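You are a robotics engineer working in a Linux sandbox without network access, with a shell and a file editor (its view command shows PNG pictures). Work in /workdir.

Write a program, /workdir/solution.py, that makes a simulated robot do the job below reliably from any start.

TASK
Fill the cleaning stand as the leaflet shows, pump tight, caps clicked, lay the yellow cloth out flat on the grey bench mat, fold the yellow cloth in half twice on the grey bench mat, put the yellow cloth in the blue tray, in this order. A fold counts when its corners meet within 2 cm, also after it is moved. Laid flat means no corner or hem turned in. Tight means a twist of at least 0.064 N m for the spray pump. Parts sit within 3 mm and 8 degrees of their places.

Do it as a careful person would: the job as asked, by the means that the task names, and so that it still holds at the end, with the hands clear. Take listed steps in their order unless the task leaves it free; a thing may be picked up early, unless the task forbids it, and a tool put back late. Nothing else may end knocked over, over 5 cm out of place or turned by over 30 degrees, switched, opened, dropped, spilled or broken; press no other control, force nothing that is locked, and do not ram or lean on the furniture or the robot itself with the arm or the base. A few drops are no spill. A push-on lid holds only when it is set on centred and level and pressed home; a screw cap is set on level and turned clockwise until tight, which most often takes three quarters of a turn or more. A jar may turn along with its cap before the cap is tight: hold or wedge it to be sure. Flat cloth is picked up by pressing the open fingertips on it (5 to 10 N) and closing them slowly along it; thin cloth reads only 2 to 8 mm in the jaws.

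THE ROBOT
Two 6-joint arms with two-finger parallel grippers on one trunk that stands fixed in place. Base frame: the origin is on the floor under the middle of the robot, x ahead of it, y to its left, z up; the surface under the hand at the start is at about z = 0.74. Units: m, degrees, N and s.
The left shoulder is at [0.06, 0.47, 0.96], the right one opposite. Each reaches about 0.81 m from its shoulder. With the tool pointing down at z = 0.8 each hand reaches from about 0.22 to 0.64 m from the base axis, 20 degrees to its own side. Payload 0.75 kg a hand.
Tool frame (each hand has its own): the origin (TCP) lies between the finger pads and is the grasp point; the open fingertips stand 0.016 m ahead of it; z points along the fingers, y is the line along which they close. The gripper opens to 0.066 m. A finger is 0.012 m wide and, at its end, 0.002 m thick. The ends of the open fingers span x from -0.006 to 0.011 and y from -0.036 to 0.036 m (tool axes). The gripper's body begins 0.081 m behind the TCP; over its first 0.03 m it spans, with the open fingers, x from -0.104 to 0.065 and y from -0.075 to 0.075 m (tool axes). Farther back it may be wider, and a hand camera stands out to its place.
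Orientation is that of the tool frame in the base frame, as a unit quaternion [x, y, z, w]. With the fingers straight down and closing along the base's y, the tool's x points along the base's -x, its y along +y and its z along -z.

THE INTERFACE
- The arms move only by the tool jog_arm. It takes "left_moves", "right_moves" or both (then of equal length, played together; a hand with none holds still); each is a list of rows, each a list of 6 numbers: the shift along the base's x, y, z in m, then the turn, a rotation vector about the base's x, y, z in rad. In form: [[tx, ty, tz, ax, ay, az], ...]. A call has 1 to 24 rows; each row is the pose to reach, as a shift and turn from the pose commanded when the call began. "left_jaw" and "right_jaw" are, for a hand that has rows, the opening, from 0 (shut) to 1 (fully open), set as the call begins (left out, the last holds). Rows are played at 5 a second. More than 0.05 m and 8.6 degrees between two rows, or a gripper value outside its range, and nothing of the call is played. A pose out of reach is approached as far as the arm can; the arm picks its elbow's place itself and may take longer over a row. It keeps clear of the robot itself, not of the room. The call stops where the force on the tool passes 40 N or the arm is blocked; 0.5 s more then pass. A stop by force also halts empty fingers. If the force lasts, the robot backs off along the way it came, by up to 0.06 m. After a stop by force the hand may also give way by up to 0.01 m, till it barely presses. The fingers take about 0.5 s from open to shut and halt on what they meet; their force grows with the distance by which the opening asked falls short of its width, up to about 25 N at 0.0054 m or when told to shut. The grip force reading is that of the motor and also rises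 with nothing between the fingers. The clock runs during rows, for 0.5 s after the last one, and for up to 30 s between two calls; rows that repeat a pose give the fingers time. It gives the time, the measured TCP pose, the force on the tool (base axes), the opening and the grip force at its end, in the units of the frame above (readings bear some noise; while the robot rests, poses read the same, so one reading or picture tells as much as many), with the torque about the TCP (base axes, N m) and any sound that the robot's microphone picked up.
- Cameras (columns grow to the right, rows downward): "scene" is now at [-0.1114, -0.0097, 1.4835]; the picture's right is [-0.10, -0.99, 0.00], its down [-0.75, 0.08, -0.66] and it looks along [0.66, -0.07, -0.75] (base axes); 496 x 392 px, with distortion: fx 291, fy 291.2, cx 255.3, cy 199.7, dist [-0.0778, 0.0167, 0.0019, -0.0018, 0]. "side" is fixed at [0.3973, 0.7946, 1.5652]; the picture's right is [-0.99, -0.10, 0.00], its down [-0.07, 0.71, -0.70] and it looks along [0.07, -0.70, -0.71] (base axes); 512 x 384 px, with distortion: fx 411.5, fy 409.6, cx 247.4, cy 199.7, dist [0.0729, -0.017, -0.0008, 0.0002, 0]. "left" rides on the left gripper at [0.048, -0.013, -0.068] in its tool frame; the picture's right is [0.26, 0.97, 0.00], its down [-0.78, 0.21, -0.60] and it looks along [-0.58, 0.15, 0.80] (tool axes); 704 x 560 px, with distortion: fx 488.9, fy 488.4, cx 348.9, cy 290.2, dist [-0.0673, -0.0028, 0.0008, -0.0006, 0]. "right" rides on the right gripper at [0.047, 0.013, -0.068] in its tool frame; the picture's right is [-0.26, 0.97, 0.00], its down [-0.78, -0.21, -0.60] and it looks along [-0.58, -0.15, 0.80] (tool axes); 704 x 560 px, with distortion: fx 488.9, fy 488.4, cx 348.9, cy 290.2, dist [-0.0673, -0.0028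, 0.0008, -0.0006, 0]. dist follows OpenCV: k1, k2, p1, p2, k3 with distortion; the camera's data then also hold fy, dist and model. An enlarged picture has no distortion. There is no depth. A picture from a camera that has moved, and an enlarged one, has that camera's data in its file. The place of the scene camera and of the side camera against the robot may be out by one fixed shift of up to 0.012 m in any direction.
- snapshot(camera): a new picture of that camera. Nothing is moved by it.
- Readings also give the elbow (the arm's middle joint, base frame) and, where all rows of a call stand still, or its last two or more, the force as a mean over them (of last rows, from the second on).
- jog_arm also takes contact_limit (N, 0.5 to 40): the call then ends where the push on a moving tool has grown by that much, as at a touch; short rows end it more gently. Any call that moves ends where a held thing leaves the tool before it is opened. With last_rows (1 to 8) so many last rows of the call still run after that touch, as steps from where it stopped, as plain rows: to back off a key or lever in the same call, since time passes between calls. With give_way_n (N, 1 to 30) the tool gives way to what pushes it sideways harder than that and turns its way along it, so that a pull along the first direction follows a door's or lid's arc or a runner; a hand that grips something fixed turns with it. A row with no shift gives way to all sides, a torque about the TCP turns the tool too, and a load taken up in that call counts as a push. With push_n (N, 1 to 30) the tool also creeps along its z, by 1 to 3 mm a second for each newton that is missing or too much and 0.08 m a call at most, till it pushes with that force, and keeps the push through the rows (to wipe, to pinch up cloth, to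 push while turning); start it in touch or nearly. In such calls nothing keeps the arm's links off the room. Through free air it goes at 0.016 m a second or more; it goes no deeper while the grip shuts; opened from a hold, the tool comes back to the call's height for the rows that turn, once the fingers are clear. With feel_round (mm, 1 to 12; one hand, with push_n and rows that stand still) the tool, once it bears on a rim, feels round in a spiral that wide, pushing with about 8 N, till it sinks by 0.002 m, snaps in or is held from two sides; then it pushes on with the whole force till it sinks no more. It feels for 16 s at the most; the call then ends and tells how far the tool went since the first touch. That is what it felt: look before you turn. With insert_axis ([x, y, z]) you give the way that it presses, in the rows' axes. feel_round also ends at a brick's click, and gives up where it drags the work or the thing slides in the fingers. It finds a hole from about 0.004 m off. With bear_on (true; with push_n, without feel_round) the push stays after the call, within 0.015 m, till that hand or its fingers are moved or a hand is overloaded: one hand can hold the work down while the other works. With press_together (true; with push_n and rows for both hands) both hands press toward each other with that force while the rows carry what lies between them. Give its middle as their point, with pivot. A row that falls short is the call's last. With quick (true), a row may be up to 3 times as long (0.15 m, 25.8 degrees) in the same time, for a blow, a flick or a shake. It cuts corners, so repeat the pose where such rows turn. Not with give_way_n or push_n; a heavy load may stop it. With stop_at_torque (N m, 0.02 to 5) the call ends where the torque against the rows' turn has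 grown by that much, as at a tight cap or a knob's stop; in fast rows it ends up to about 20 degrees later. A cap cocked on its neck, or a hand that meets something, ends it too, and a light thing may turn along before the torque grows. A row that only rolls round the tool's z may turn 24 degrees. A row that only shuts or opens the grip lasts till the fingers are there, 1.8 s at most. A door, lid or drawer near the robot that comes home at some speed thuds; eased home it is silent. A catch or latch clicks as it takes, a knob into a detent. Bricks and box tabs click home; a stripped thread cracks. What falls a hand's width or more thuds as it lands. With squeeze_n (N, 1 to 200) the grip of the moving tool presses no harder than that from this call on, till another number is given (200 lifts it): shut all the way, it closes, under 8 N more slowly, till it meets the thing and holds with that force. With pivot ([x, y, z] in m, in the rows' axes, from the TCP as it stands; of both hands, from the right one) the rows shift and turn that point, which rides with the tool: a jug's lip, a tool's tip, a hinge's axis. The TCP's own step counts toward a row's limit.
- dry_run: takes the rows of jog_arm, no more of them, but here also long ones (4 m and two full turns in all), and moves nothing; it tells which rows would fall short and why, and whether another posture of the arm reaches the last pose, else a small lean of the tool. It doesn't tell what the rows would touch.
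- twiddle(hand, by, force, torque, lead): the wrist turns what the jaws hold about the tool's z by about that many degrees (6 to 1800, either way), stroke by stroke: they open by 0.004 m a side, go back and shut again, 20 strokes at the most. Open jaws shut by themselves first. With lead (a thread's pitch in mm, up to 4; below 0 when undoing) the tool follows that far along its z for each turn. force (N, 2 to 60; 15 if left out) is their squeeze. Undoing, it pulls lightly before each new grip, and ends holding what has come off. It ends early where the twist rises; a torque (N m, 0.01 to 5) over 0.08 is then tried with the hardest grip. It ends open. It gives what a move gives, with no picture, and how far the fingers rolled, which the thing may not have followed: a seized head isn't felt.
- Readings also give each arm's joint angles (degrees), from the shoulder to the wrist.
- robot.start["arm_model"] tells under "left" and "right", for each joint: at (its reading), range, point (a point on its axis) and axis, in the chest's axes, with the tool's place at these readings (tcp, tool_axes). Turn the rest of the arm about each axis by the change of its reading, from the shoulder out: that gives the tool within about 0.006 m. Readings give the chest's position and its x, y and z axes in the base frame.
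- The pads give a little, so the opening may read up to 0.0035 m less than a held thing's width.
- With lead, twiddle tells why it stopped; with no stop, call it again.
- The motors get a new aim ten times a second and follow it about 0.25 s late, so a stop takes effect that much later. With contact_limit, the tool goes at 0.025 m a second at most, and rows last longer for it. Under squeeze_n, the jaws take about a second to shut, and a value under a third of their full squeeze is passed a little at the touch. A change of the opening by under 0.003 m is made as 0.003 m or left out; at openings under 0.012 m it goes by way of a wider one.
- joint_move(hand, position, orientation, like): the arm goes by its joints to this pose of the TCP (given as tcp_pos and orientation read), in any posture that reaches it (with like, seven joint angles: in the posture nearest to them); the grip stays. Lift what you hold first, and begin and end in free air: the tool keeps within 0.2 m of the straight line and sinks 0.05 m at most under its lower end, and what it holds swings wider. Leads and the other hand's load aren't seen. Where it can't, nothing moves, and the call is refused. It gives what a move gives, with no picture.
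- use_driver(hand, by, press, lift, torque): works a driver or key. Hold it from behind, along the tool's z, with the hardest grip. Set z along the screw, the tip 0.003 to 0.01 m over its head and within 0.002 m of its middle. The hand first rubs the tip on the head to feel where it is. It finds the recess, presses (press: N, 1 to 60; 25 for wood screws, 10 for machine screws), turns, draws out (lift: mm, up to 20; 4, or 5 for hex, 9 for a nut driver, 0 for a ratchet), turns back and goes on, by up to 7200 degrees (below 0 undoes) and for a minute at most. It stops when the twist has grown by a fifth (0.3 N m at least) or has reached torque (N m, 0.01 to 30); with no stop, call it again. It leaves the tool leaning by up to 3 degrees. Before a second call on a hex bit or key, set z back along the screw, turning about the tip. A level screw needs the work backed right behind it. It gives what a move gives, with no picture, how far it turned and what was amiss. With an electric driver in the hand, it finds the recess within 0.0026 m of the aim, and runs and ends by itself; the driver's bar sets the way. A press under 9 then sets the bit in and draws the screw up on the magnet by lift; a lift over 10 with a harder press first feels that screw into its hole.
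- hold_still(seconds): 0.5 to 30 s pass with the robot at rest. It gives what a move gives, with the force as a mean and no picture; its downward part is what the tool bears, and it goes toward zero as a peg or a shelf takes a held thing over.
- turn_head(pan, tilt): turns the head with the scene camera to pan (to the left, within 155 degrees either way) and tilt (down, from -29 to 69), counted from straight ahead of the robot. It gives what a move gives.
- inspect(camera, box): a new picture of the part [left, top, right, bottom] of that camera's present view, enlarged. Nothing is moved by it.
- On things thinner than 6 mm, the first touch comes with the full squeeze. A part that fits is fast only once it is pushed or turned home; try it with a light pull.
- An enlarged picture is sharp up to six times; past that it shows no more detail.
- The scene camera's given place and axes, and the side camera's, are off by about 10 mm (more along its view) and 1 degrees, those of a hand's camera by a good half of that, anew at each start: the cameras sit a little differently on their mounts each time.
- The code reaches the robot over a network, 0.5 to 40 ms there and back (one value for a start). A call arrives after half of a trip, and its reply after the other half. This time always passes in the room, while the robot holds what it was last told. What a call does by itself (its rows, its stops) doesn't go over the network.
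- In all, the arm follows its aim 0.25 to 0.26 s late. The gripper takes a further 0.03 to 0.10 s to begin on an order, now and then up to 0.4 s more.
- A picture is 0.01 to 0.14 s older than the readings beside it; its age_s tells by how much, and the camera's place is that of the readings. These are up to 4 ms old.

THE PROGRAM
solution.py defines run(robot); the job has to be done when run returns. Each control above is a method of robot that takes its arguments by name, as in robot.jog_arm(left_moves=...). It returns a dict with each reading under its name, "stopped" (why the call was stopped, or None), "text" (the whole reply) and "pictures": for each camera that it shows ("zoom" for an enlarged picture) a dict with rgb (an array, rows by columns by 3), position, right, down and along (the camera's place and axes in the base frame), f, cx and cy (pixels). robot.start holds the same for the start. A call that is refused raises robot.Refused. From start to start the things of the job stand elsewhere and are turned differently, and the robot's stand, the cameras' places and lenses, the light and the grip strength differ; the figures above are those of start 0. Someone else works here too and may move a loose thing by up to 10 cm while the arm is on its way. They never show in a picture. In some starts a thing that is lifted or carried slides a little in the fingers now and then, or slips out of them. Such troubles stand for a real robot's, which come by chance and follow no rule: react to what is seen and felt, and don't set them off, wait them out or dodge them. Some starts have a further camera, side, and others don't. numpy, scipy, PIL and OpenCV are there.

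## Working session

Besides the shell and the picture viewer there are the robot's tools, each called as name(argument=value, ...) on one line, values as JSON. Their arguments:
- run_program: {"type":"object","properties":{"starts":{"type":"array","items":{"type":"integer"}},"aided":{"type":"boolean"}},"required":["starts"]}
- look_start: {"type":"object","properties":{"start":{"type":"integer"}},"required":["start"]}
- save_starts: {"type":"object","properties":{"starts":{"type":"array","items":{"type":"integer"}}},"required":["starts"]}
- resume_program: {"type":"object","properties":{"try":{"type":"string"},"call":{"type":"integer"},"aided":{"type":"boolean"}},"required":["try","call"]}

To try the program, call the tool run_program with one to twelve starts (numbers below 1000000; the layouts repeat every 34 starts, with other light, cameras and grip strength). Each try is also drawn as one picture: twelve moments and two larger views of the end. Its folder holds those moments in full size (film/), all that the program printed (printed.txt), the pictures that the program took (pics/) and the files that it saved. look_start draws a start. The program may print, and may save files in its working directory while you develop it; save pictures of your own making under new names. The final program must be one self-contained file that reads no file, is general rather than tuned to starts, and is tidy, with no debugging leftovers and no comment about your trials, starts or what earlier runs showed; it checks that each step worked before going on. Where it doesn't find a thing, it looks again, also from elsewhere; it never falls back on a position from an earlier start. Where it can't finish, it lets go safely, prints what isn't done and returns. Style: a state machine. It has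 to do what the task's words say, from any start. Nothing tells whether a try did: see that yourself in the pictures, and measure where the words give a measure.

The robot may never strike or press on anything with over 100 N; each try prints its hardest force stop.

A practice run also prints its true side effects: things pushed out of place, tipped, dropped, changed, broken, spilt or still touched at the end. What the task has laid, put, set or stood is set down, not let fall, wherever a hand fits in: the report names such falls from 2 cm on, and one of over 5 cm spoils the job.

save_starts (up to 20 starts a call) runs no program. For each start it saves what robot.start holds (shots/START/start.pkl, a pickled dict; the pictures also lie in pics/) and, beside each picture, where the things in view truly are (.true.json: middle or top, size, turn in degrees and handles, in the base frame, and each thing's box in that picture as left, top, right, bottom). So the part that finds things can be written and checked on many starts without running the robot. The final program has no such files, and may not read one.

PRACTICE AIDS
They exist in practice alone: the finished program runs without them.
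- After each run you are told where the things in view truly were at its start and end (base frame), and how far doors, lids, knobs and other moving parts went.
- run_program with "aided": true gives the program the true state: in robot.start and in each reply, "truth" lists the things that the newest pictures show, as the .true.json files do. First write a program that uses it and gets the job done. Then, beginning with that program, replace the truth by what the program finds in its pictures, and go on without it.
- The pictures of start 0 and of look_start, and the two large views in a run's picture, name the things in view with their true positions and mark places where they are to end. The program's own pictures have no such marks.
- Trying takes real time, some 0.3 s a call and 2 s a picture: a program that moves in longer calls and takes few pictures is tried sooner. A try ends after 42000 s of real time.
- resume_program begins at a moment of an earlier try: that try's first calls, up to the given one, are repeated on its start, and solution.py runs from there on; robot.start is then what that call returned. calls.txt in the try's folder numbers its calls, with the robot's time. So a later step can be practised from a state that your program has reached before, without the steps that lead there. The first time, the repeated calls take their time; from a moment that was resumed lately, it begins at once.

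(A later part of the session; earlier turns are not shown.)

resume_program(try="021_start66", call=6, aided=true)

```text
start 66: the program ran to its end; ended at 20 s after 4 calls; force stops 0; side effects: none; picture: runs/023_start66/film.png
truly, at the start (base frame, m): spray bottle middle [0.544, 0.212, 0.781], turned -32.0 degrees; swab tube middle [0.467, 0.273, 0.778], turned -148.0 degrees; dust blower middle [0.35, 0.045, 0.799], turned -61.0 degrees; dust brush middle [0.351, 0.33, 0.799], turned -92.0 degrees; spray pump middle [0.474, 0.092, 0.753], turned 134.0 degrees; blue cap middle [0.34, 0.149, 0.751], turned -144.0 degrees; green cap middle [0.445, 0.36, 0.748], turned 90.0 degrees; yellow cloth middle [0.561, -0.073, 0.758], its own corners [[0.537, 0.018, 0.743], [0.592, -0.062, 0.743], [0.671, -0.175, 0.76], [0.438, -0.069, 0.743]], 35% lying open; grey bench mat top [0.645, -0.07, 0.74], turned -90.0 degrees; care tray top [0.495, -0.382, 0.744], turned -90.0 degrees; drilled block middle [0.35, 0.3, 0.772], turned -92.0 degrees; blue tray middle [0.495, -0.382, 0.751], turned -90.0 degrees; phone frame middle [0.395, 0.545, 0.756], turned -90.0 degrees; glass back middle [0.5, 0.545, 0.753], turned -90.0 degrees; leaflet middle [0.797, 0.166, 0.873], turned -97.0 degrees; large parts board middle [0.513, 0.545, 0.746], turned -90.0 degrees
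truly, at the end (base frame, m): spray bottle middle [0.544, 0.212, 0.781], turned -32.0 degrees; swab tube middle [0.467, 0.273, 0.778], turned -148.0 degrees; dust blower middle [0.35, 0.045, 0.799], turned -61.0 degrees; dust brush middle [0.351, 0.33, 0.799], turned -92.0 degrees; spray pump middle [0.474, 0.092, 0.753], turned 134.0 degrees; blue cap middle [0.34, 0.149, 0.751], turned -144.0 degrees; green cap middle [0.445, 0.36, 0.748], turned 90.0 degrees; yellow cloth middle [0.561, -0.073, 0.758], its own corners [[0.537, 0.018, 0.743], [0.592, -0.062, 0.743], [0.671, -0.175, 0.76], [0.438, -0.069, 0.743]], 35% lying open; grey bench mat top [0.645, -0.07, 0.74], turned -90.0 degrees; care tray top [0.495, -0.382, 0.744], turned -90.0 degrees; phone frame middle [0.395, 0.545, 0.756], turned -90.0 degrees; thumb nut middle [0.435, 0.707, 0.751], turned -90.0 degrees; press bar middle [0.363, 0.795, 0.756], turned -90.0 degrees; glass back middle [0.5, 0.545, 0.753], turned -90.0 degrees; drilled block middle [0.35, 0.3, 0.772], turned -92.0 degrees; large parts board middle [0.513, 0.545, 0.746], turned -90.0 degrees
/workdir/runs/023_start66 wall 17:30:15 17:30:38 5.6
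```

```bash
cd /workdir/dev; cat > t_f2.py <<'E'
"""t_f2.py RUN..: every second-fold trial, step by step (mm; along the fold way, then along the far side)"""
import sys,glob
from t_ev import *
def trials(run):
    for d in sorted(glob.glob(f'/workdir/runs/{run}_start*')):
        cur=None; var=None
        for e in events(d)+[dict(tag='corners',folds=0)]:
            if e['tag']=='variant': var=e
            elif e['tag']=='corners':
                if cur and cur['ends']: yield cur
                cur=dict(dir=d.split('/')[-1],corners=e,ends=[],var=var) if e['folds']==2 else None
            elif cur is not None:
                if e['tag']=='ends': cur['ends'].append(e)
                else: cur.setdefault(e['tag'],e)
if __name__=='__main__':
  for run in sys.argv[1:]:
    for r in trials(run):
        c0=r['corners']['C']; seen=r['corners']['data']
        o=np.argsort(length((c0-seen[1])[:,:2])); O,I=sorted(o[:2],key=lambda i:c0[i,2]); B,T=sorted(o[2:],key=lambda i:c0[i,2])
        al=-unit(seen[0]-seen[1]); way=np.cross(UP,al); F=np.array([way,al])*1e3; f=lambda v:F@v
        bias=f(seen[1])-np.array([min(f(c0[O])[0],f(c0[I])[0]),max(f(c0[O])[1],f(c0[I])[1])])
        v=r['var'] or {}; print(r['dir'],r['corners']['n'],v.get('var'),v.get('run'),'w',np.array(list(r['taken']['w'].values()))*1e3,'I-O',f(c0[I]-c0[O]),'T-B',f(c0[T]-c0[B]),'bias',bias)
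        for e in [r[k] for k in('pressed','closed','taken') if k in r]:
            tip=e['tips']['right'][0]; C=e['C']; print('   ',e['tag'],'tip z %.0f'%((tip[2]-TABLE)*1e3),'O-tip',f(C[O]-tip)+bias,'%.0f'%((C[O]-tip)[2]*1e3),'I-tip',f(C[I]-tip)+bias,'%.0f'%((C[I]-tip)[2]*1e3))
        for e in r['ends']+[r[k] for k in('folded','judge') if k in r]:
            tip=e['tips']['right'][0]; C=e['C']
            print('   ',e['tag'],e['n'],'B',f(C[B]-c0[B]),'T-B',f(C[T]-C[B]),'tip-B',f(tip-C[B])-bias,'%.0f'%((tip[2]-TABLE)*1e3),'O-tip',f(C[O]-tip)+bias,'%.0f'%((C[O]-tip)[2]*1e3),'I-tip',f(C[I]-tip)+bias,'%.0f'%((C[I]-tip)[2]*1e3),
                  *(['serr',f(e['data'][1])-bias-np.maximum(f(C[B]),f(C[T]))] if 'data' in e else []))
E
python3 t_f2.py 021 | cut -c1-200
```

```text
021_start112 481 E 0.028 w [8. 9.] I-O [ 7. -1.] T-B [ 3. -3.] bias [-1.  3.]
    pressed tip z 6 O-tip [-21.  24.] -3 I-tip [-13.  23.] 11
    closed tip z 8 O-tip [-9. 22.] -5 I-tip [-9. 18.] 26
    taken tip z 58 O-tip [-8. 22.] -3 I-tip [-8. 17.] 27
    ends 495 B [-101.    5.] T-B [ 4. -4.] tip-B [-195.  -23.] 120 O-tip [-8. 21.] -3 I-tip [-9. 16.] 27 serr [ 4. -3.]
    ends 499 B [-102.    5.] T-B [ 4. -4.] tip-B [-163.  -21.] 134 O-tip [-8. 22.] -3 I-tip [-8. 17.] 27 serr [ 4. -3.]
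    ends 502 B [-102.    5.] T-B [ 4. -4.] tip-B [-69. -25.] 37 O-tip [-7. 22.] -3 I-tip [-7. 18.] 27 serr [ 3. -3.]
    ends 505 B [-80.   2.] T-B [ 4. -4.] tip-B [-63. -23.] 36 O-tip [-7. 21.] -2 I-tip [-7. 17.] 28 serr [ 2. -4.]
    ends 508 B [-60.  -1.] T-B [ 4. -4.] tip-B [-63. -20.] 36 O-tip [-6. 22.] -2 I-tip [-7. 17.] 28 serr [ 2. -3.]
    folded 509 B [-42.  -6.] T-B [ 4. -4.] tip-B [-62. -15.] 36 O-tip [-6. 22.] -3 I-tip [-6. 18.] 27
    judge 526 B [-45.  -5.] T-B [ 4. -4.] tip-B [-269.  325.] 293 O-tip [  83. -305.] -258 I-tip [  93. -306.] -243
021_start39 570 D -0.012 w [8. 8.] I-O [11.  0.] T-B [ 3. -6.] bias [-3.  3.]
    pressed tip z 12 O-tip [-31.  27.] -3 I-tip [-19.  27.] 3
    closed tip z 11 O-tip [-11.  25.] -3 I-tip [-11.  24.] 18
    taken tip z 47 O-tip [-9. 25.] -5 I-tip [-10.  24.] 17
    ends 582 B [-102.   -1.] T-B [-1. -5.] tip-B [-202.  -28.] 123 O-tip [-9. 24.] -2 I-tip [-8. 21.] 21 serr [ 5. -4.]
    ends 586 B [-131.    1.] T-B [ 0. -6.] tip-B [-148.  -41.] 176 O-tip [-10.  23.] -5 I-tip [-9. 22.] 18 serr [  7. -12.]
    ends 589 B [-136.    0.] T-B [ 1. -6.] tip-B [-72. -49.] 76 O-tip [-12.  22.] -1 I-tip [-7. 16.] 25 serr [  8. -12.]
    ends 592 B [-136.    0.] T-B [ 1. -5.] tip-B [-44. -54.] 36 O-tip [-15.  21.] -1 I-tip [-8. 14.] 24 serr [ 2. -7.]
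    folded 592 B [-136.    0.] T-B [ 1. -5.] tip-B [-44. -54.] 36 O-tip [-15.  21.] -1 I-tip [-8. 14.] 24
    judge 605 B [-147.    1.] T-B [ 1. -5.] tip-B [-139.  344.] 296 O-tip [  41. -347.] -275 I-tip [  35. -343.] -266
021_start50 312 C 0.012 w [3. 5.] I-O [22. -0.] T-B [-24.   0.] bias [2. 1.]
    pressed tip z 15 O-tip [-21.  25.] -12 I-tip [-2. 25.] -6
    closed tip z 10 O-tip [-1.  3.] -7 I-tip [-2. 16.] 12
    taken tip z 48 O-tip [0. 3.] -7 I-tip [-2. 17.] 11
    ends 325 B [-56.  18.] T-B [-21.  -1.] tip-B [-224.  -38.] 121 O-tip [0. 4.] -6 I-tip [-1. 17.] 12 serr [ 0. -0.]
    ends 329 B [-56.  18.] T-B [-21.  -1.] tip-B [-167.  -44.] 148 O-tip [1. 2.] -7 I-tip [-2. 16.] 12 serr [-1.  3.]
    ends 332 B [-56.  18.] T-B [-21.  -1.] tip-B [-70. -35.] 52 O-tip [0. 3.] -8 I-tip [-3. 16.] 10 serr [-2.  3.]
    ends 335 B [-50.  17.] T-B [-19.   0.] tip-B [-50. -34.] 36 O-tip [-0.  2.] -9 I-tip [-3. 16.] 10 serr [-4.  3.]
    folded 335 B [-50.  17.] T-B [-19.   0.] tip-B [-50. -34.] 36 O-tip [-0.  2.] -9 I-tip [-3. 16.] 10
    judge 352 B [-51.   7.] T-B [-17.  -1.] tip-B [-321.  343.] 295 O-tip [ 206. -364.] -263 I-tip [ 237. -374.] -280
021_start66 568 A 0.012 w [5. 4.] I-O [10.  1.] T-B [ 4. -5.] bias [-2.  0.]
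    pressed tip z 10 O-tip [-15.  24.] -7 I-tip [-5. 25.] -0
    closed tip z 9 O-tip [ 2. 18.] -3 I-tip [-0. 24.] 11
    taken tip z 43 O-tip [ 2. 18.] -2 I-tip [ 0. 24.] 11
    ends 580 B [-46.   0.] T-B [ 3. -6.] tip-B [-235.  -17.] 120 O-tip [ 2. 18.] -3 I-tip [ 1. 24.] 10 serr [ 3. -8.]
    ends 584 B [-48.   1.] T-B [ 4. -6.] tip-B [-150.  -33.] 150 O-tip [ 3. 17.] -3 I-tip [ 3. 24.] 11 serr [  1. -10.]
    ends 587 B [-48.   1.] T-B [ 4. -6.] tip-B [-54. -41.] 53 O-tip [ 2. 17.] -3 I-tip [ 2. 23.] 10 serr [ 1. -5.]
    ends 590 B [-45.   6.] T-B [ 5. -5.] tip-B [-30. -46.] 36 O-tip [ 2. 17.] -2 I-tip [ 1. 23.] 11 serr [ 4. -6.]
    ends 593 B [-41.  10.] T-B [ 5. -5.] tip-B [-24. -52.] 37 O-tip [ 1. 17.] -3 I-tip [ 0. 23.] 10 serr [ 6. -6.]
    folded 594 B [-42.  14.] T-B [ 5. -4.] tip-B [-14. -58.] 37 O-tip [-0. 17.] -3 I-tip [-1. 23.] 10
    judge 611 B [-43.  14.] T-B [ 5. -4.] tip-B [-337.  348.] 294 O-tip [ 233. -388.] -271 I-tip [ 260. -383.] -276
021_start87 597 D -0.012 w [7. 7.] I-O [11.  9.] T-B [ 4. -6.] bias [ 2. -0.]
    pressed tip z 9 O-tip [-27.  15.] -6 I-tip [-16.  23.] 6
    closed tip z 6 O-tip [-4. 10.] -2 I-tip [-7. 16.] 20
    taken tip z 43 O-tip [-2. 11.] -1 I-tip [-7. 15.] 20
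    ends 610 B [-85. -10.] T-B [ 2. -6.] tip-B [-205.   -7.] 118 O-tip [-2. 11.] 0 I-tip [-6. 13.] 23 serr [ 3. -2.]
    ends 614 B [-126.  -16.] T-B [ 3. -6.] tip-B [-139.  -13.] 174 O-tip [-1. 10.] -1 I-tip [-6. 15.] 21 serr [41. -7.]
    ends 617 B [-128.  -15.] T-B [ 3. -6.] tip-B [-38. -27.] 76 O-tip [-2. 10.] -1 I-tip [-7. 14.] 21 serr [43. -7.]
    ends 620 B [-128.  -15.] T-B [ 3. -5.] tip-B [-10. -28.] 37 O-tip [-1.  9.] -2 I-tip [-7. 15.] 20 serr [26. -6.]
    ends 623 B [-128.  -15.] T-B [ 3. -5.] tip-B [-28. -27.] 37 O-tip [-2. 10.] -1 I-tip [-6. 13.] 21 serr [10. -5.]
    folded 624 B [-128.  -15.] T-B [ 3. -5.] tip-B [-41. -35.] 38 O-tip [-3. 10.] -1 I-tip [-7. 12.] 22
021_start91 575 B 0.012 w [8. 8.] I-O [ 7. -4.] T-B [ 1. -5.] bias [6. 2.]
    pressed tip z 11 O-tip [-21.  24.] -8 I-tip [-15.  21.] 3
    closed tip z 9 O-tip [ 1. 18.] -4 I-tip [-6. 20.] 24
    taken tip z 43 O-tip [ 2. 18.] -3 I-tip [-5. 20.] 25
    ends 587 B [-75.   1.] T-B [ 1. -5.] tip-B [-211.  -23.] 122 O-tip [ 1. 18.] -3 I-tip [-3. 18.] 27 serr [ 9. -4.]
    ends 591 B [-75.   1.] T-B [ 1. -5.] tip-B [-162.  -30.] 149 O-tip [ 2. 17.] -4 I-tip [-4. 18.] 25 serr [ 7. -1.]
    ends 594 B [-75.   1.] T-B [ 1. -5.] tip-B [-64. -34.] 53 O-tip [ 1. 17.] -5 I-tip [-5. 18.] 24 serr [ 6. -1.]
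    ends 597 B [-71.   4.] T-B [ 1. -5.] tip-B [-42. -37.] 36 O-tip [ 1. 16.] -5 I-tip [-5. 18.] 24 serr [16. -5.]
    ends 600 B [-60.   5.] T-B [ 1. -5.] tip-B [-39. -37.] 35 O-tip [ 1. 17.] -5 I-tip [-5. 18.] 23 serr [18. -5.]
    folded 601 B [-49.   7.] T-B [ 1. -5.] tip-B [-35. -38.] 34 O-tip [ 1. 16.] -5 I-tip [-6. 18.] 23
    judge 614 B [35. -6.] T-B [1. 6.] tip-B [-356.  388.] 294 O-tip [  60. -379.] -291 I-tip [  61. -385.] -281
021_start91 617 C 0.0 w [7. 8.] I-O [ 1. -6.] T-B [1. 6.] bias [5. 1.]
    pressed tip z 14 O-tip [-20.  23.] -11 I-tip [-21.  16.] 0
    closed tip z 9 O-tip [ 1. 17.] -5 I-tip [-9. 16.] 23
    taken tip z 46 O-tip [ 1. 18.] -5 I-tip [-9. 16.] 23
    ends 629 B [-103.   -1.] T-B [0. 4.] tip-B [-219.  -10.] 121 O-tip [ 1. 17.] -2 I-tip [-7. 13.] 27 serr [4. 3.]
    ends 633 B [-107.   -1.] T-B [1. 4.] tip-B [-160.  -18.] 165 O-tip [ 4. 17.] -5 I-tip [-7. 16.] 23 serr [5. 2.]
    ends 636 B [-107.   -1.] T-B [0. 4.] tip-B [-66. -24.] 65 O-tip [ 2. 16.] -5 I-tip [-9. 16.] 23 serr [6. 1.]
    ends 639 B [-106.    1.] T-B [0. 4.] tip-B [-40. -27.] 36 O-tip [ 2. 16.] -5 I-tip [-9. 16.] 23 serr [ 5. -0.]
    folded 639 B [-106.    1.] T-B [0. 4.] tip-B [-40. -27.] 36 O-tip [ 2. 16.] -5 I-tip [-9. 16.] 23
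```

```bash
cd /workdir/dev; cat t_f2v.py | cut -c1-250; cat t_sight.py | cut -c1-250; cat dv.py | cut -c1-220; sed -n 767,811p ../runs/021_start66/notes.txt | grep -v "< jog" | cut -c1-170
```

```text
"""fold-2 landing pictures with truth: t_f2v.py RUN start [k]"""
from t_ev import *
run,s=sys.argv[1:3]; lay=int(sys.argv[3]) if len(sys.argv)>3 else 2; which=int(sys.argv[4]) if len(sys.argv)>4 else 0
r=[r for r in folds(run) if r['dir'].endswith('start'+s) and r['layers']==lay][which]; R=Run(r['dir']); ims=[];lab=[]
seen=r['corners']['data']; c0=r['corners']['C']
bias=at_height(np.mean([c-c0[length((c0-c)[:,:2]).argmin()] for c in (seen if lay==1 else seen[1:])],0),0)*0
for e in r['ends']:
    for n in range(e['n']-2,e['n']+1):
        v=masked(R,n); im=bgr(v,g=0.8)
        try: m=cloth_mask(v); cv2.drawContours(im,cv2.findContours(m.astype(np.uint8),cv2.RETR_EXTERNAL,cv2.CHAIN_APPROX_NONE)[0],-1,(0,0,255),1)
        except Trouble: pass
        for p in e['C']: cv2.circle(im,tuple(np.clip(v.project(p[None])[0],-999,1999).astype(int)),3,(255,0,0),-1)
        for p in e['data']: cv2.circle(im,tuple(np.clip(v.project(p[None])[0],-999,1999).astype(int)),4,(0,255,0),1)
        ims.append(im); lab.append('%d %s'%(n,v.camera))
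cv2.imwrite('/tmp/m.png',mont(ims,3,560,lab))
"""replay the sightings of a run offline: t_sight.py RUN"""
from t_ev import *
for r in [r for run in sys.argv[1:] for r in folds(run)]:
    R=Run(r['dir']); L=r['layers']; c0=r['corners']['C']; seen=r['corners']['data']; out=''
    ends=r['ends'][0]['data']
    for k,e in enumerate(r['ends']):
        al=unit(ends[1]-ends[0]); way=folding_way(ends,L); outl=[]
        for n in range(e['n']-2,e['n']+1):
            if R.L[n][0] not in('snapshot','inspect') or L==2 and k>=2 and R.L[n][1]['args']['camera']=='scene': continue
            try: outl.append(Outline(masked(R,n),L))
            except Trouble: pass
        ends,h=square_corners(outl,ends,[unit(al*s-way) for s in (1,-1)],(0.07,0.025,0.014,0.025)[min(k,3)],0.04)
        F=np.array([way,al])*1e3
        if L==2:
            o=np.argsort(length((c0-seen[1])[:,:2])); t=(e['C'][o[2:]]@F.T).max(0); out+=' | %d new %s old %s'%(h,F@ends[1]-t,F@e['data'][1]-t)
        else:
            H=[int(length((c0-c)[:,:2]).argmin()) for c in seen]; rest=[i for i in range(4) if i not in H]; Ly=[rest[int(length(c0[rest]-c0[i]).argmin())] for i in H]
            out+=' | %d new %s old %s'%(h,((ends-e['C'][Ly])@F.T).ravel(),((e['data']-e['C'][Ly])@F.T).ravel())
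    print(r['dir'][9:],L,out)
"""offline helpers: views from a run's log"""
import build,pickle,cv2,numpy as np
from harness import read_log
from mont import mont
sol=build.load(); globals().update({k:v for k,v in sol.__dict__.items() if not k.startswith('__')})
class Run:
    def __init__(s,name,cal=None):
        s.dir='/workdir/runs/'+name; s.L=read_log(s.dir); s.cal=Calibration(); s.cal.values=pickle.load(open(cal or s.dir+'/cal.pkl','rb'))
        s.q=[]; q={}; s.T=[]; T={}; s.w=[]; w={}
        for n,e in s.L:
            for h in HANDS:
                if h+'_tcp_pos' in e: q[h]=read_joints(h,e); w[h]=e[h+'_grip_width']
            for t in e.get('truth',[]): T[t['name']]=t
            s.q.append(dict(q)); s.T.append(dict(T)); s.w.append(dict(w))
    def tool(s,n,h): return forward(h,s.q[n][h]+s.cal.offsets(h))
    def view(s,n):
        e=s.L[n][1]; cam=e['args']['camera']; p=dict(list(e['pics'].values())[0]); p['rgb']=np.ascontiguousarray(cv2.imread(s.dir+'/img/%04d.png'%n)[...,::-1])
        bs=given_pose(p) if cam=='scene' else s.q[n][cam]; return View(p,cam,bs,s.cal.camera_pose(cam,bs))
    def shots(s): return [n for n,(name,e) in enumerate(s.L) if name in('snapshot','inspect')]
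def draw(im,v,pts,col=(0,0,255),closed=False,k=1):
    cv2.polylines(im,[np.rint(((v.project(np.asarray(pts))+0.5)*k-0.5)*16).astype(np.int32)],closed,col,1,cv2.LINE_AA,4)
def bgr(v,k=1,g=1):
    im=np.ascontiguousarray((255*(v.rgb[...,::-1]/255)**g).astype(np.uint8)); return im if k==1 else cv2.resize(im,None,fx=k,fy=k,interpolation=cv2.INTER_CUBIC)
def masked(R,n):
    v=R.view(n); P=[]
    for h in HANDS:
        p=arm_pieces(h,R.q[n][h]+R.cal.offsets(h),R.w[n][h]); P+=p[:6] if h==v.camera else p
    hide_pieces(v,P); return v
def dots(im,v,th,col=(0,0,255),k=1,others=()):
    for p in (v.project(th.edges(v,others)[0])+0.5)*k-0.5: cv2.circle(im,tuple(np.rint(p*16).astype(int)),10,col,-1,cv2.LINE_AA,4)

def shape_of(n): return PARTS[n].shape if n in PARTS else FIXTURES[n][0] if n in FIXTURES else POST if n=='post' else LEAFLET
def restored(f):
    b=Bench(None); d=pickle.load(open(f,'rb')); b.things={n:Thing(shape_of(n),Pose(*v)) for n,v in d['things'].items()}; b.mounted=d['mounted']; b.mat=d['mat']; b.heap=d['heap']; return b
[565 665s]   SHAPE [140.5  298.88 137.63 292.15] [322.31 330.79] fill 1.059 area 0.483 [np.float64(0.0), np.float64(0.3), np.float64(1.0), np.float64(0.5)]
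[565 665s] STATE fold dust blower
[565 665s]   VARIANT A 0.012 False
[568 670s]   corner 2 [-3.09 -0.06  0.  ]
[568 670s]   corner 2 [-1.21 -1.55  0.  ]
[570 673s]   swept [('left', array([-0.07,  0.59, -1.9 ]), 0.0398), ('right', array([0.83, 1.92, 0.27]), 0.0398)]
[571 674s]   swept [('left', array([-1.01,  1.87, -0.5 ]), 0.04), ('right', array([-1.17,  0.  , -0.12]), 0.0398)]
[572 675s]   press [('left', array([-0.72,  1.33,  0.74]), array([-2.6,  5.7, 13. ])), ('right', array([-0.08,  0.96,  0.21]), array([-2.8, -3.8,  8.4]))]
[575 683s]   pinched [('left', array([-1.98, -1.16, -0.9 ]), 0.0066), ('right', array([-1.12,  2.31, -0.69]), 0.0036)]
[576 684s]   swept [('left', array([ 0.23, -1.1 ,  1.31]), 0.0048), ('right', array([-0.44,  1.81, -1.42]), 0.0036)]
[576 684s]   flaps {'left': (np.float64(33.346161570086956), np.float64(22.73001660014318), 4.8), 'right': (np.float64(33.25292662959183), np.float64(-29.790281286656356)
[577 686s]   swept [('left', array([ 0.36, -0.88,  1.2 ]), 0.0048), ('right', array([ 1.64,  1.52, -0.19]), 0.0036)]
[580 686s]   ends 2 [[32.55  5.49]
 [34.    5.59]]
[581 688s]   swept [('left', array([-1.45,  1.09, -1.68]), 0.0048), ('right', array([-0.22,  1.01,  0.09]), 0.0036)]
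[584 688s]   ends 7 [[ 2.31 -4.52]
 [-2.31  1.33]]
[585 691s]   swept [('left', array([-1.75,  0.53, -1.28]), 0.0048), ('right', array([ 0.2 ,  1.9 , -0.17]), 0.0036)]
[587 691s]   ends 3 [[ 3.43 -5.03]
 [-0.4  -5.1 ]]
[588 692s]   swept [('left', array([-1.94,  0.25, -1.66]), 0.0048), ('right', array([-1.32,  0.68, -0.84]), 0.0036)]
[590 692s]   ends 2 [[15.9  -8.98]
 [ 7.56 -8.91]]
[591 695s]   swept [('left', array([-2.42,  0.68, -1.44]), 0.0048), ('right', array([-0.7 ,  0.83, -0.19]), 0.0036)]
[593 695s]   ends 2 [[ 13.86 -14.09]
 [  5.4  -13.5 ]]
[594 698s]   swept [('left', array([-1.24, -0.09,  1.56]), 0.0048), ('right', array([ 0.09,  2.07, -0.32]), 0.0036)]
[596 702s]   swept [('left', array([-0.89, -0.84,  0.65]), 0.0048), ('right', array([-0.09,  1.01, -1.01]), 0.0035)]
[596 702s] Trouble in fold: the left hand cannot hold the cloth where it has to.
```

```bash
cd /workdir/dev; cat > t_f2p.py <<'E'
"""fold-2 pictures with truth: t_f2p.py RUN start [trial] [n,n,..]"""
from t_f2 import *
run,s=sys.argv[1:3]; which=int(sys.argv[3]) if len(sys.argv)>3 else 0
r=[r for r in trials(run) if r['dir'].endswith('start'+s)][which]; R=Run(r['dir']); ims=[];lab=[]
want=[int(x) for x in sys.argv[4].split(',')] if len(sys.argv)>4 else None
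done=set()
for e in [r['corners']]+r['ends']+[r[k] for k in('folded','released','judge') if k in r]:
    for n in range(e['n']-2,e['n']+1):
        if R.L[n][0] not in('snapshot','inspect') or n in done or want and n not in want: continue
        done.add(n); v=masked(R,n); im=bgr(v,g=0.8)
        try: m=cloth_mask(v); cv2.drawContours(im,cv2.findContours(m.astype(np.uint8),cv2.RETR_EXTERNAL,cv2.CHAIN_APPROX_NONE)[0],-1,(0,0,255),1)
        except Trouble: pass
        for p in e['C']: cv2.circle(im,tuple(np.clip(v.project(p[None])[0],-999,1999).astype(int)),3,(255,0,0),-1)
        for p in e.get('data',[]): cv2.circle(im,tuple(np.clip(v.project(p[None])[0],-999,1999).astype(int)),5,(0,255,0),2)
        ims.append(im); lab.append('%d %s'%(n,v.camera))
cv2.imwrite('/tmp/m.png',mont(ims,4 if len(ims)>9 else 3,480 if len(ims)>9 else 600,lab))
E
python3 t_f2p.py 021 66
```

```text
(no output)
```

View /tmp/m.png

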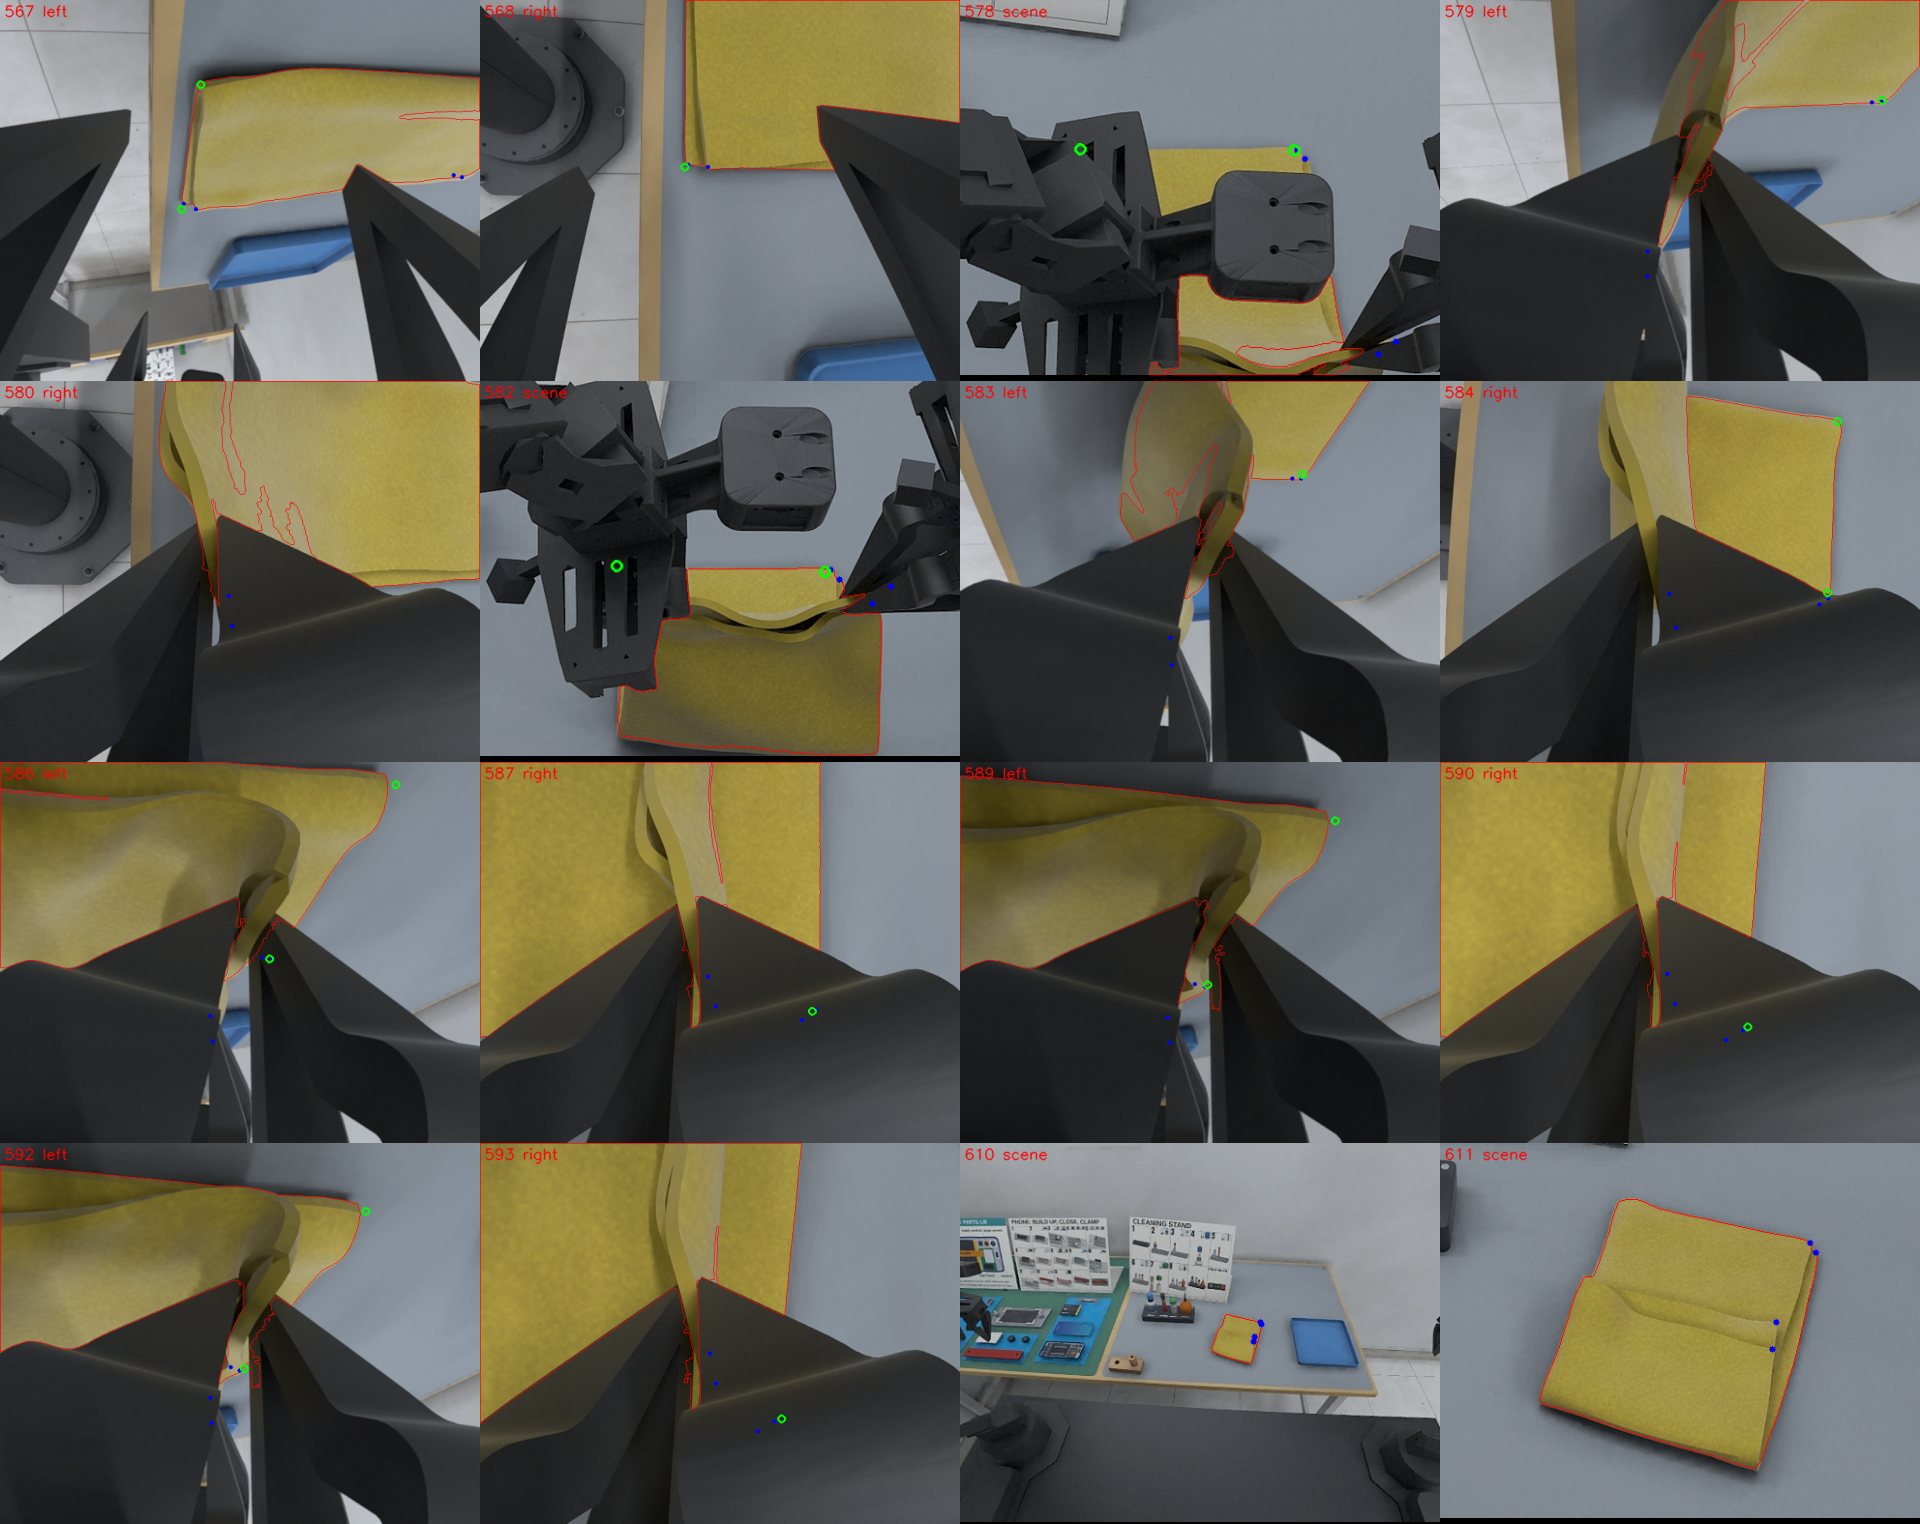

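```bash
cd /workdir/dev; cat t_view.py | cut -c1-250; python3 t_view.py 021_start112:526 021_start39:605 021_start50:352 021_start112:507 021_start112:508 021_start39:591 021_start39:592 021_start91:638 021_start91:639
```

```text
"""outlines on pictures: t_view.py RUN_start:n[:layers] ..."""
import sys
from dv import *
ims=[];lab=[];Rs={}
for a in sys.argv[1:]:
    p=a.split(':'); d=p[0].replace('_','_start'); R=Rs[d]=Rs.get(d) or Run(d); n=int(p[1]); v=masked(R,n); im=bgr(v)
    try:
        m=cloth_mask(v); cs=cv2.findContours(m.astype(np.uint8),cv2.RETR_EXTERNAL,cv2.CHAIN_APPROX_NONE)[0]; cv2.drawContours(im,cs,-1,(0,0,255),1)
    except Trouble: pass
    cv2.drawContours(im,cv2.findContours(v.hidden.astype(np.uint8),cv2.RETR_EXTERNAL,cv2.CHAIN_APPROX_NONE)[0],-1,(255,128,0),1)
    ims.append(im); lab.append(a)
k=min(len(ims),3); cv2.imwrite('/tmp/m.png',mont(ims,k,500,lab))Traceback (most recent call last):
  File "/workdir/dev/t_view.py", line 6, in <module>
    p=a.split(':'); d=p[0].replace('_','_start'); R=Rs[d]=Rs.get(d) or Run(d); n=int(p[1]); v=masked(R,n); im=bgr(v)
                                                                       ~~~^^^
  File "/workdir/dev/dv.py", line 8, in __init__
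    s.dir='/workdir/runs/'+name; s.L=read_log(s.dir); s.cal=Calibration(); s.cal.values=pickle.load(open(cal or s.dir+'/cal.pkl','rb'))
                                     ~~~~~~~~^^^^^^^
  File "/workdir/dev/harness.py", line 29, in read_log
    f=open(run+'/log.pkl','rb'); L=[]
FileNotFoundError: [Errno 2] No such file or directory: '/workdir/runs/021_startstart112/log.pkl'
```

View /tmp/m.png

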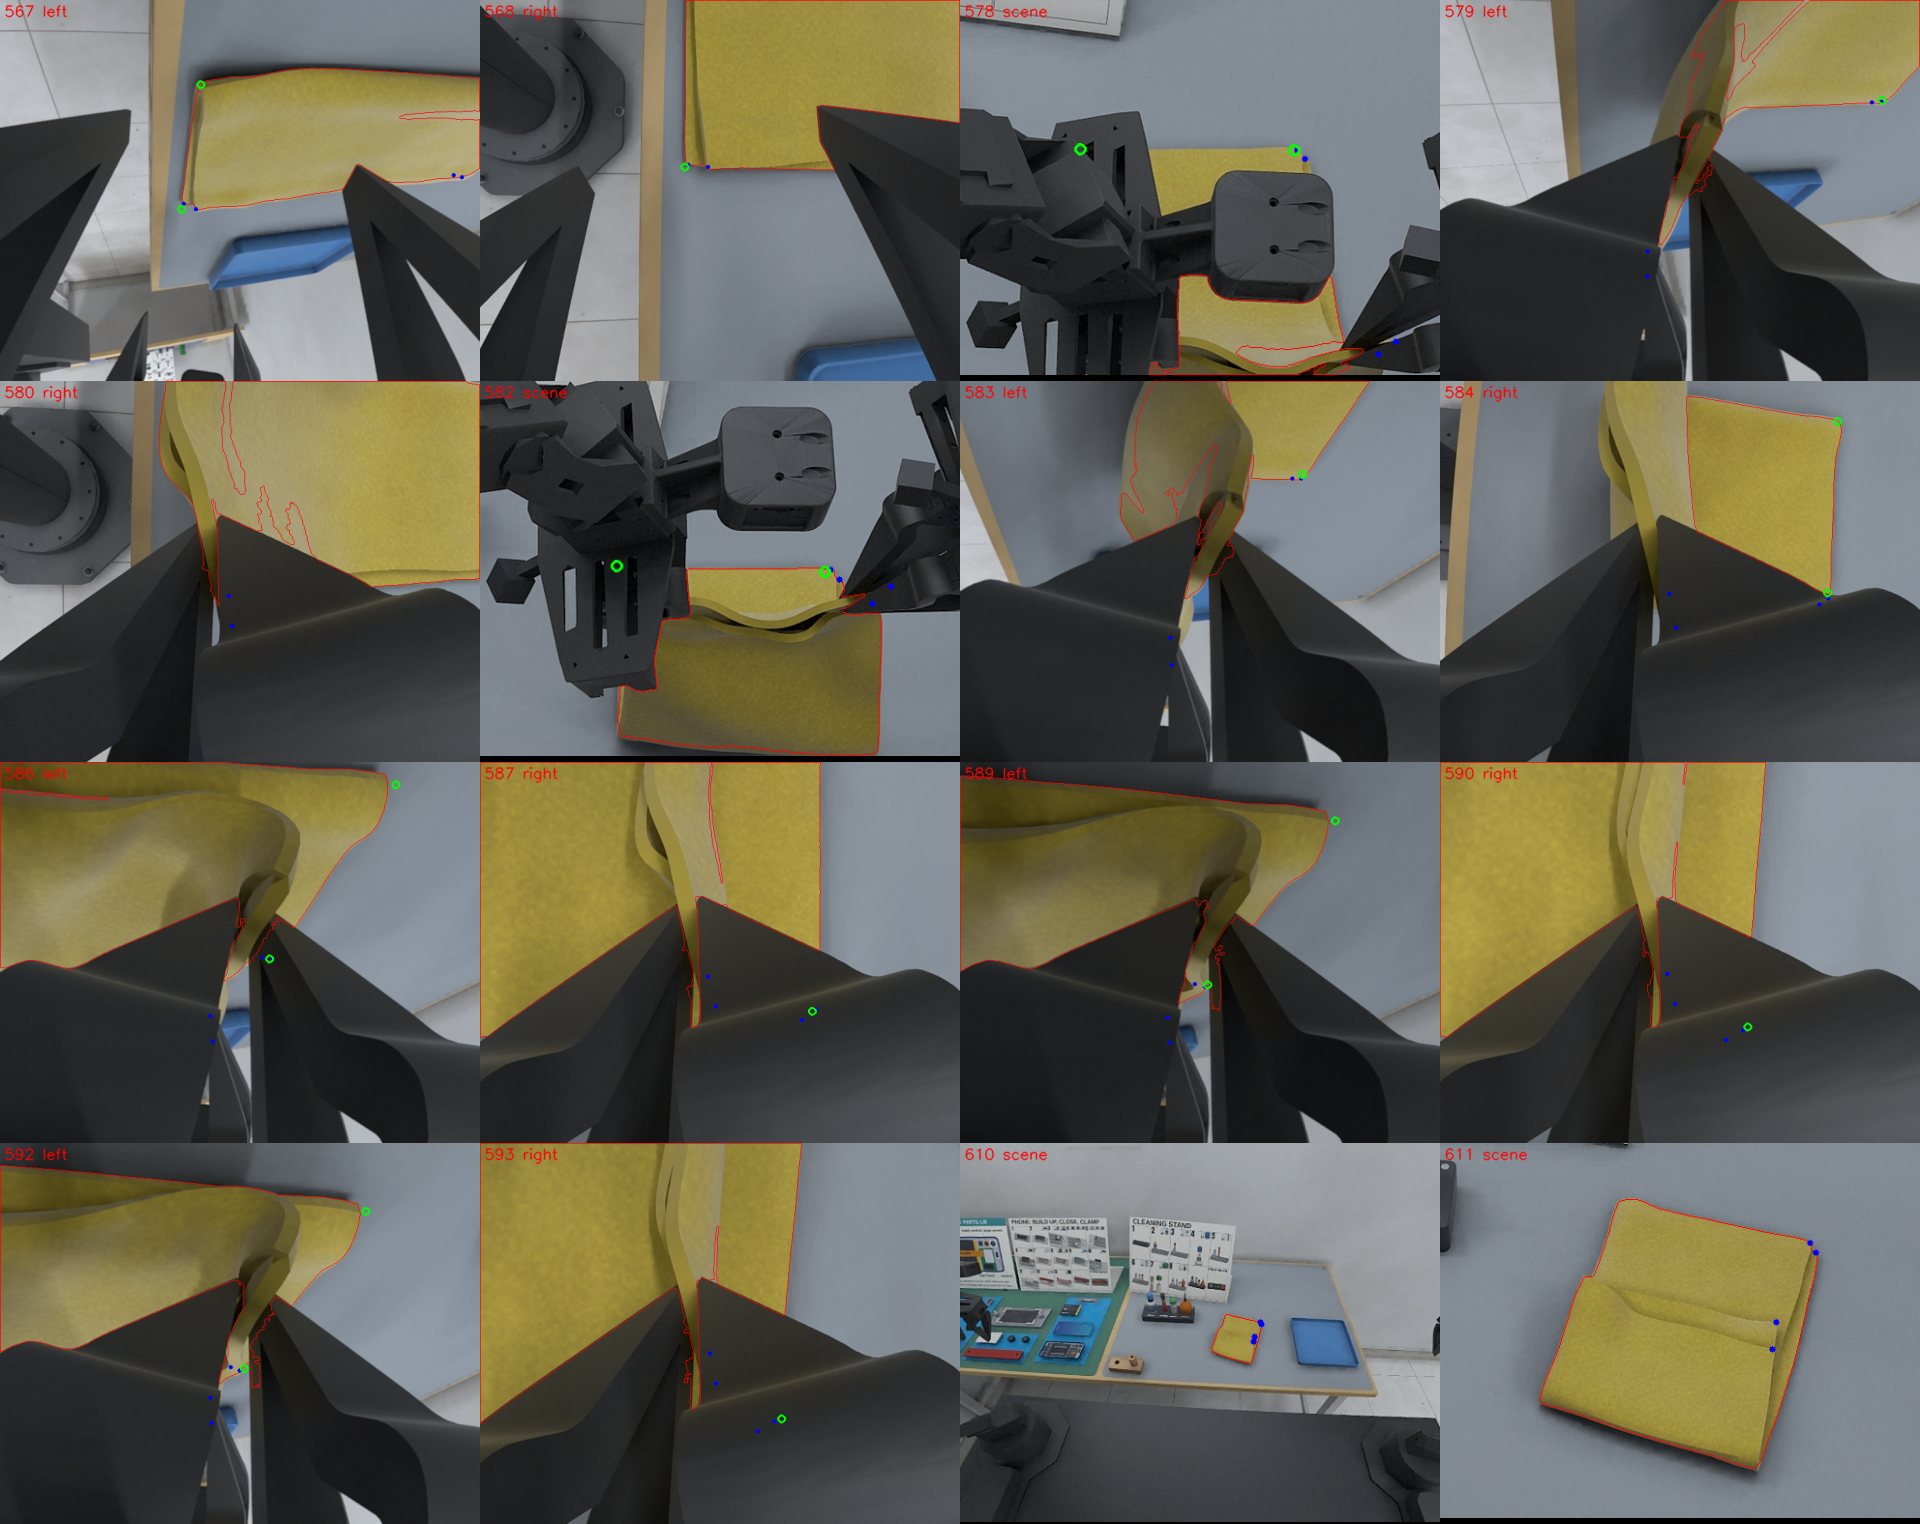

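```bash
cd /workdir/dev; python3 t_view.py 021_112:526 021_39:605 021_50:352 021_39:591 021_39:592 021_91:639 && echo ok
```

```text
ok
```

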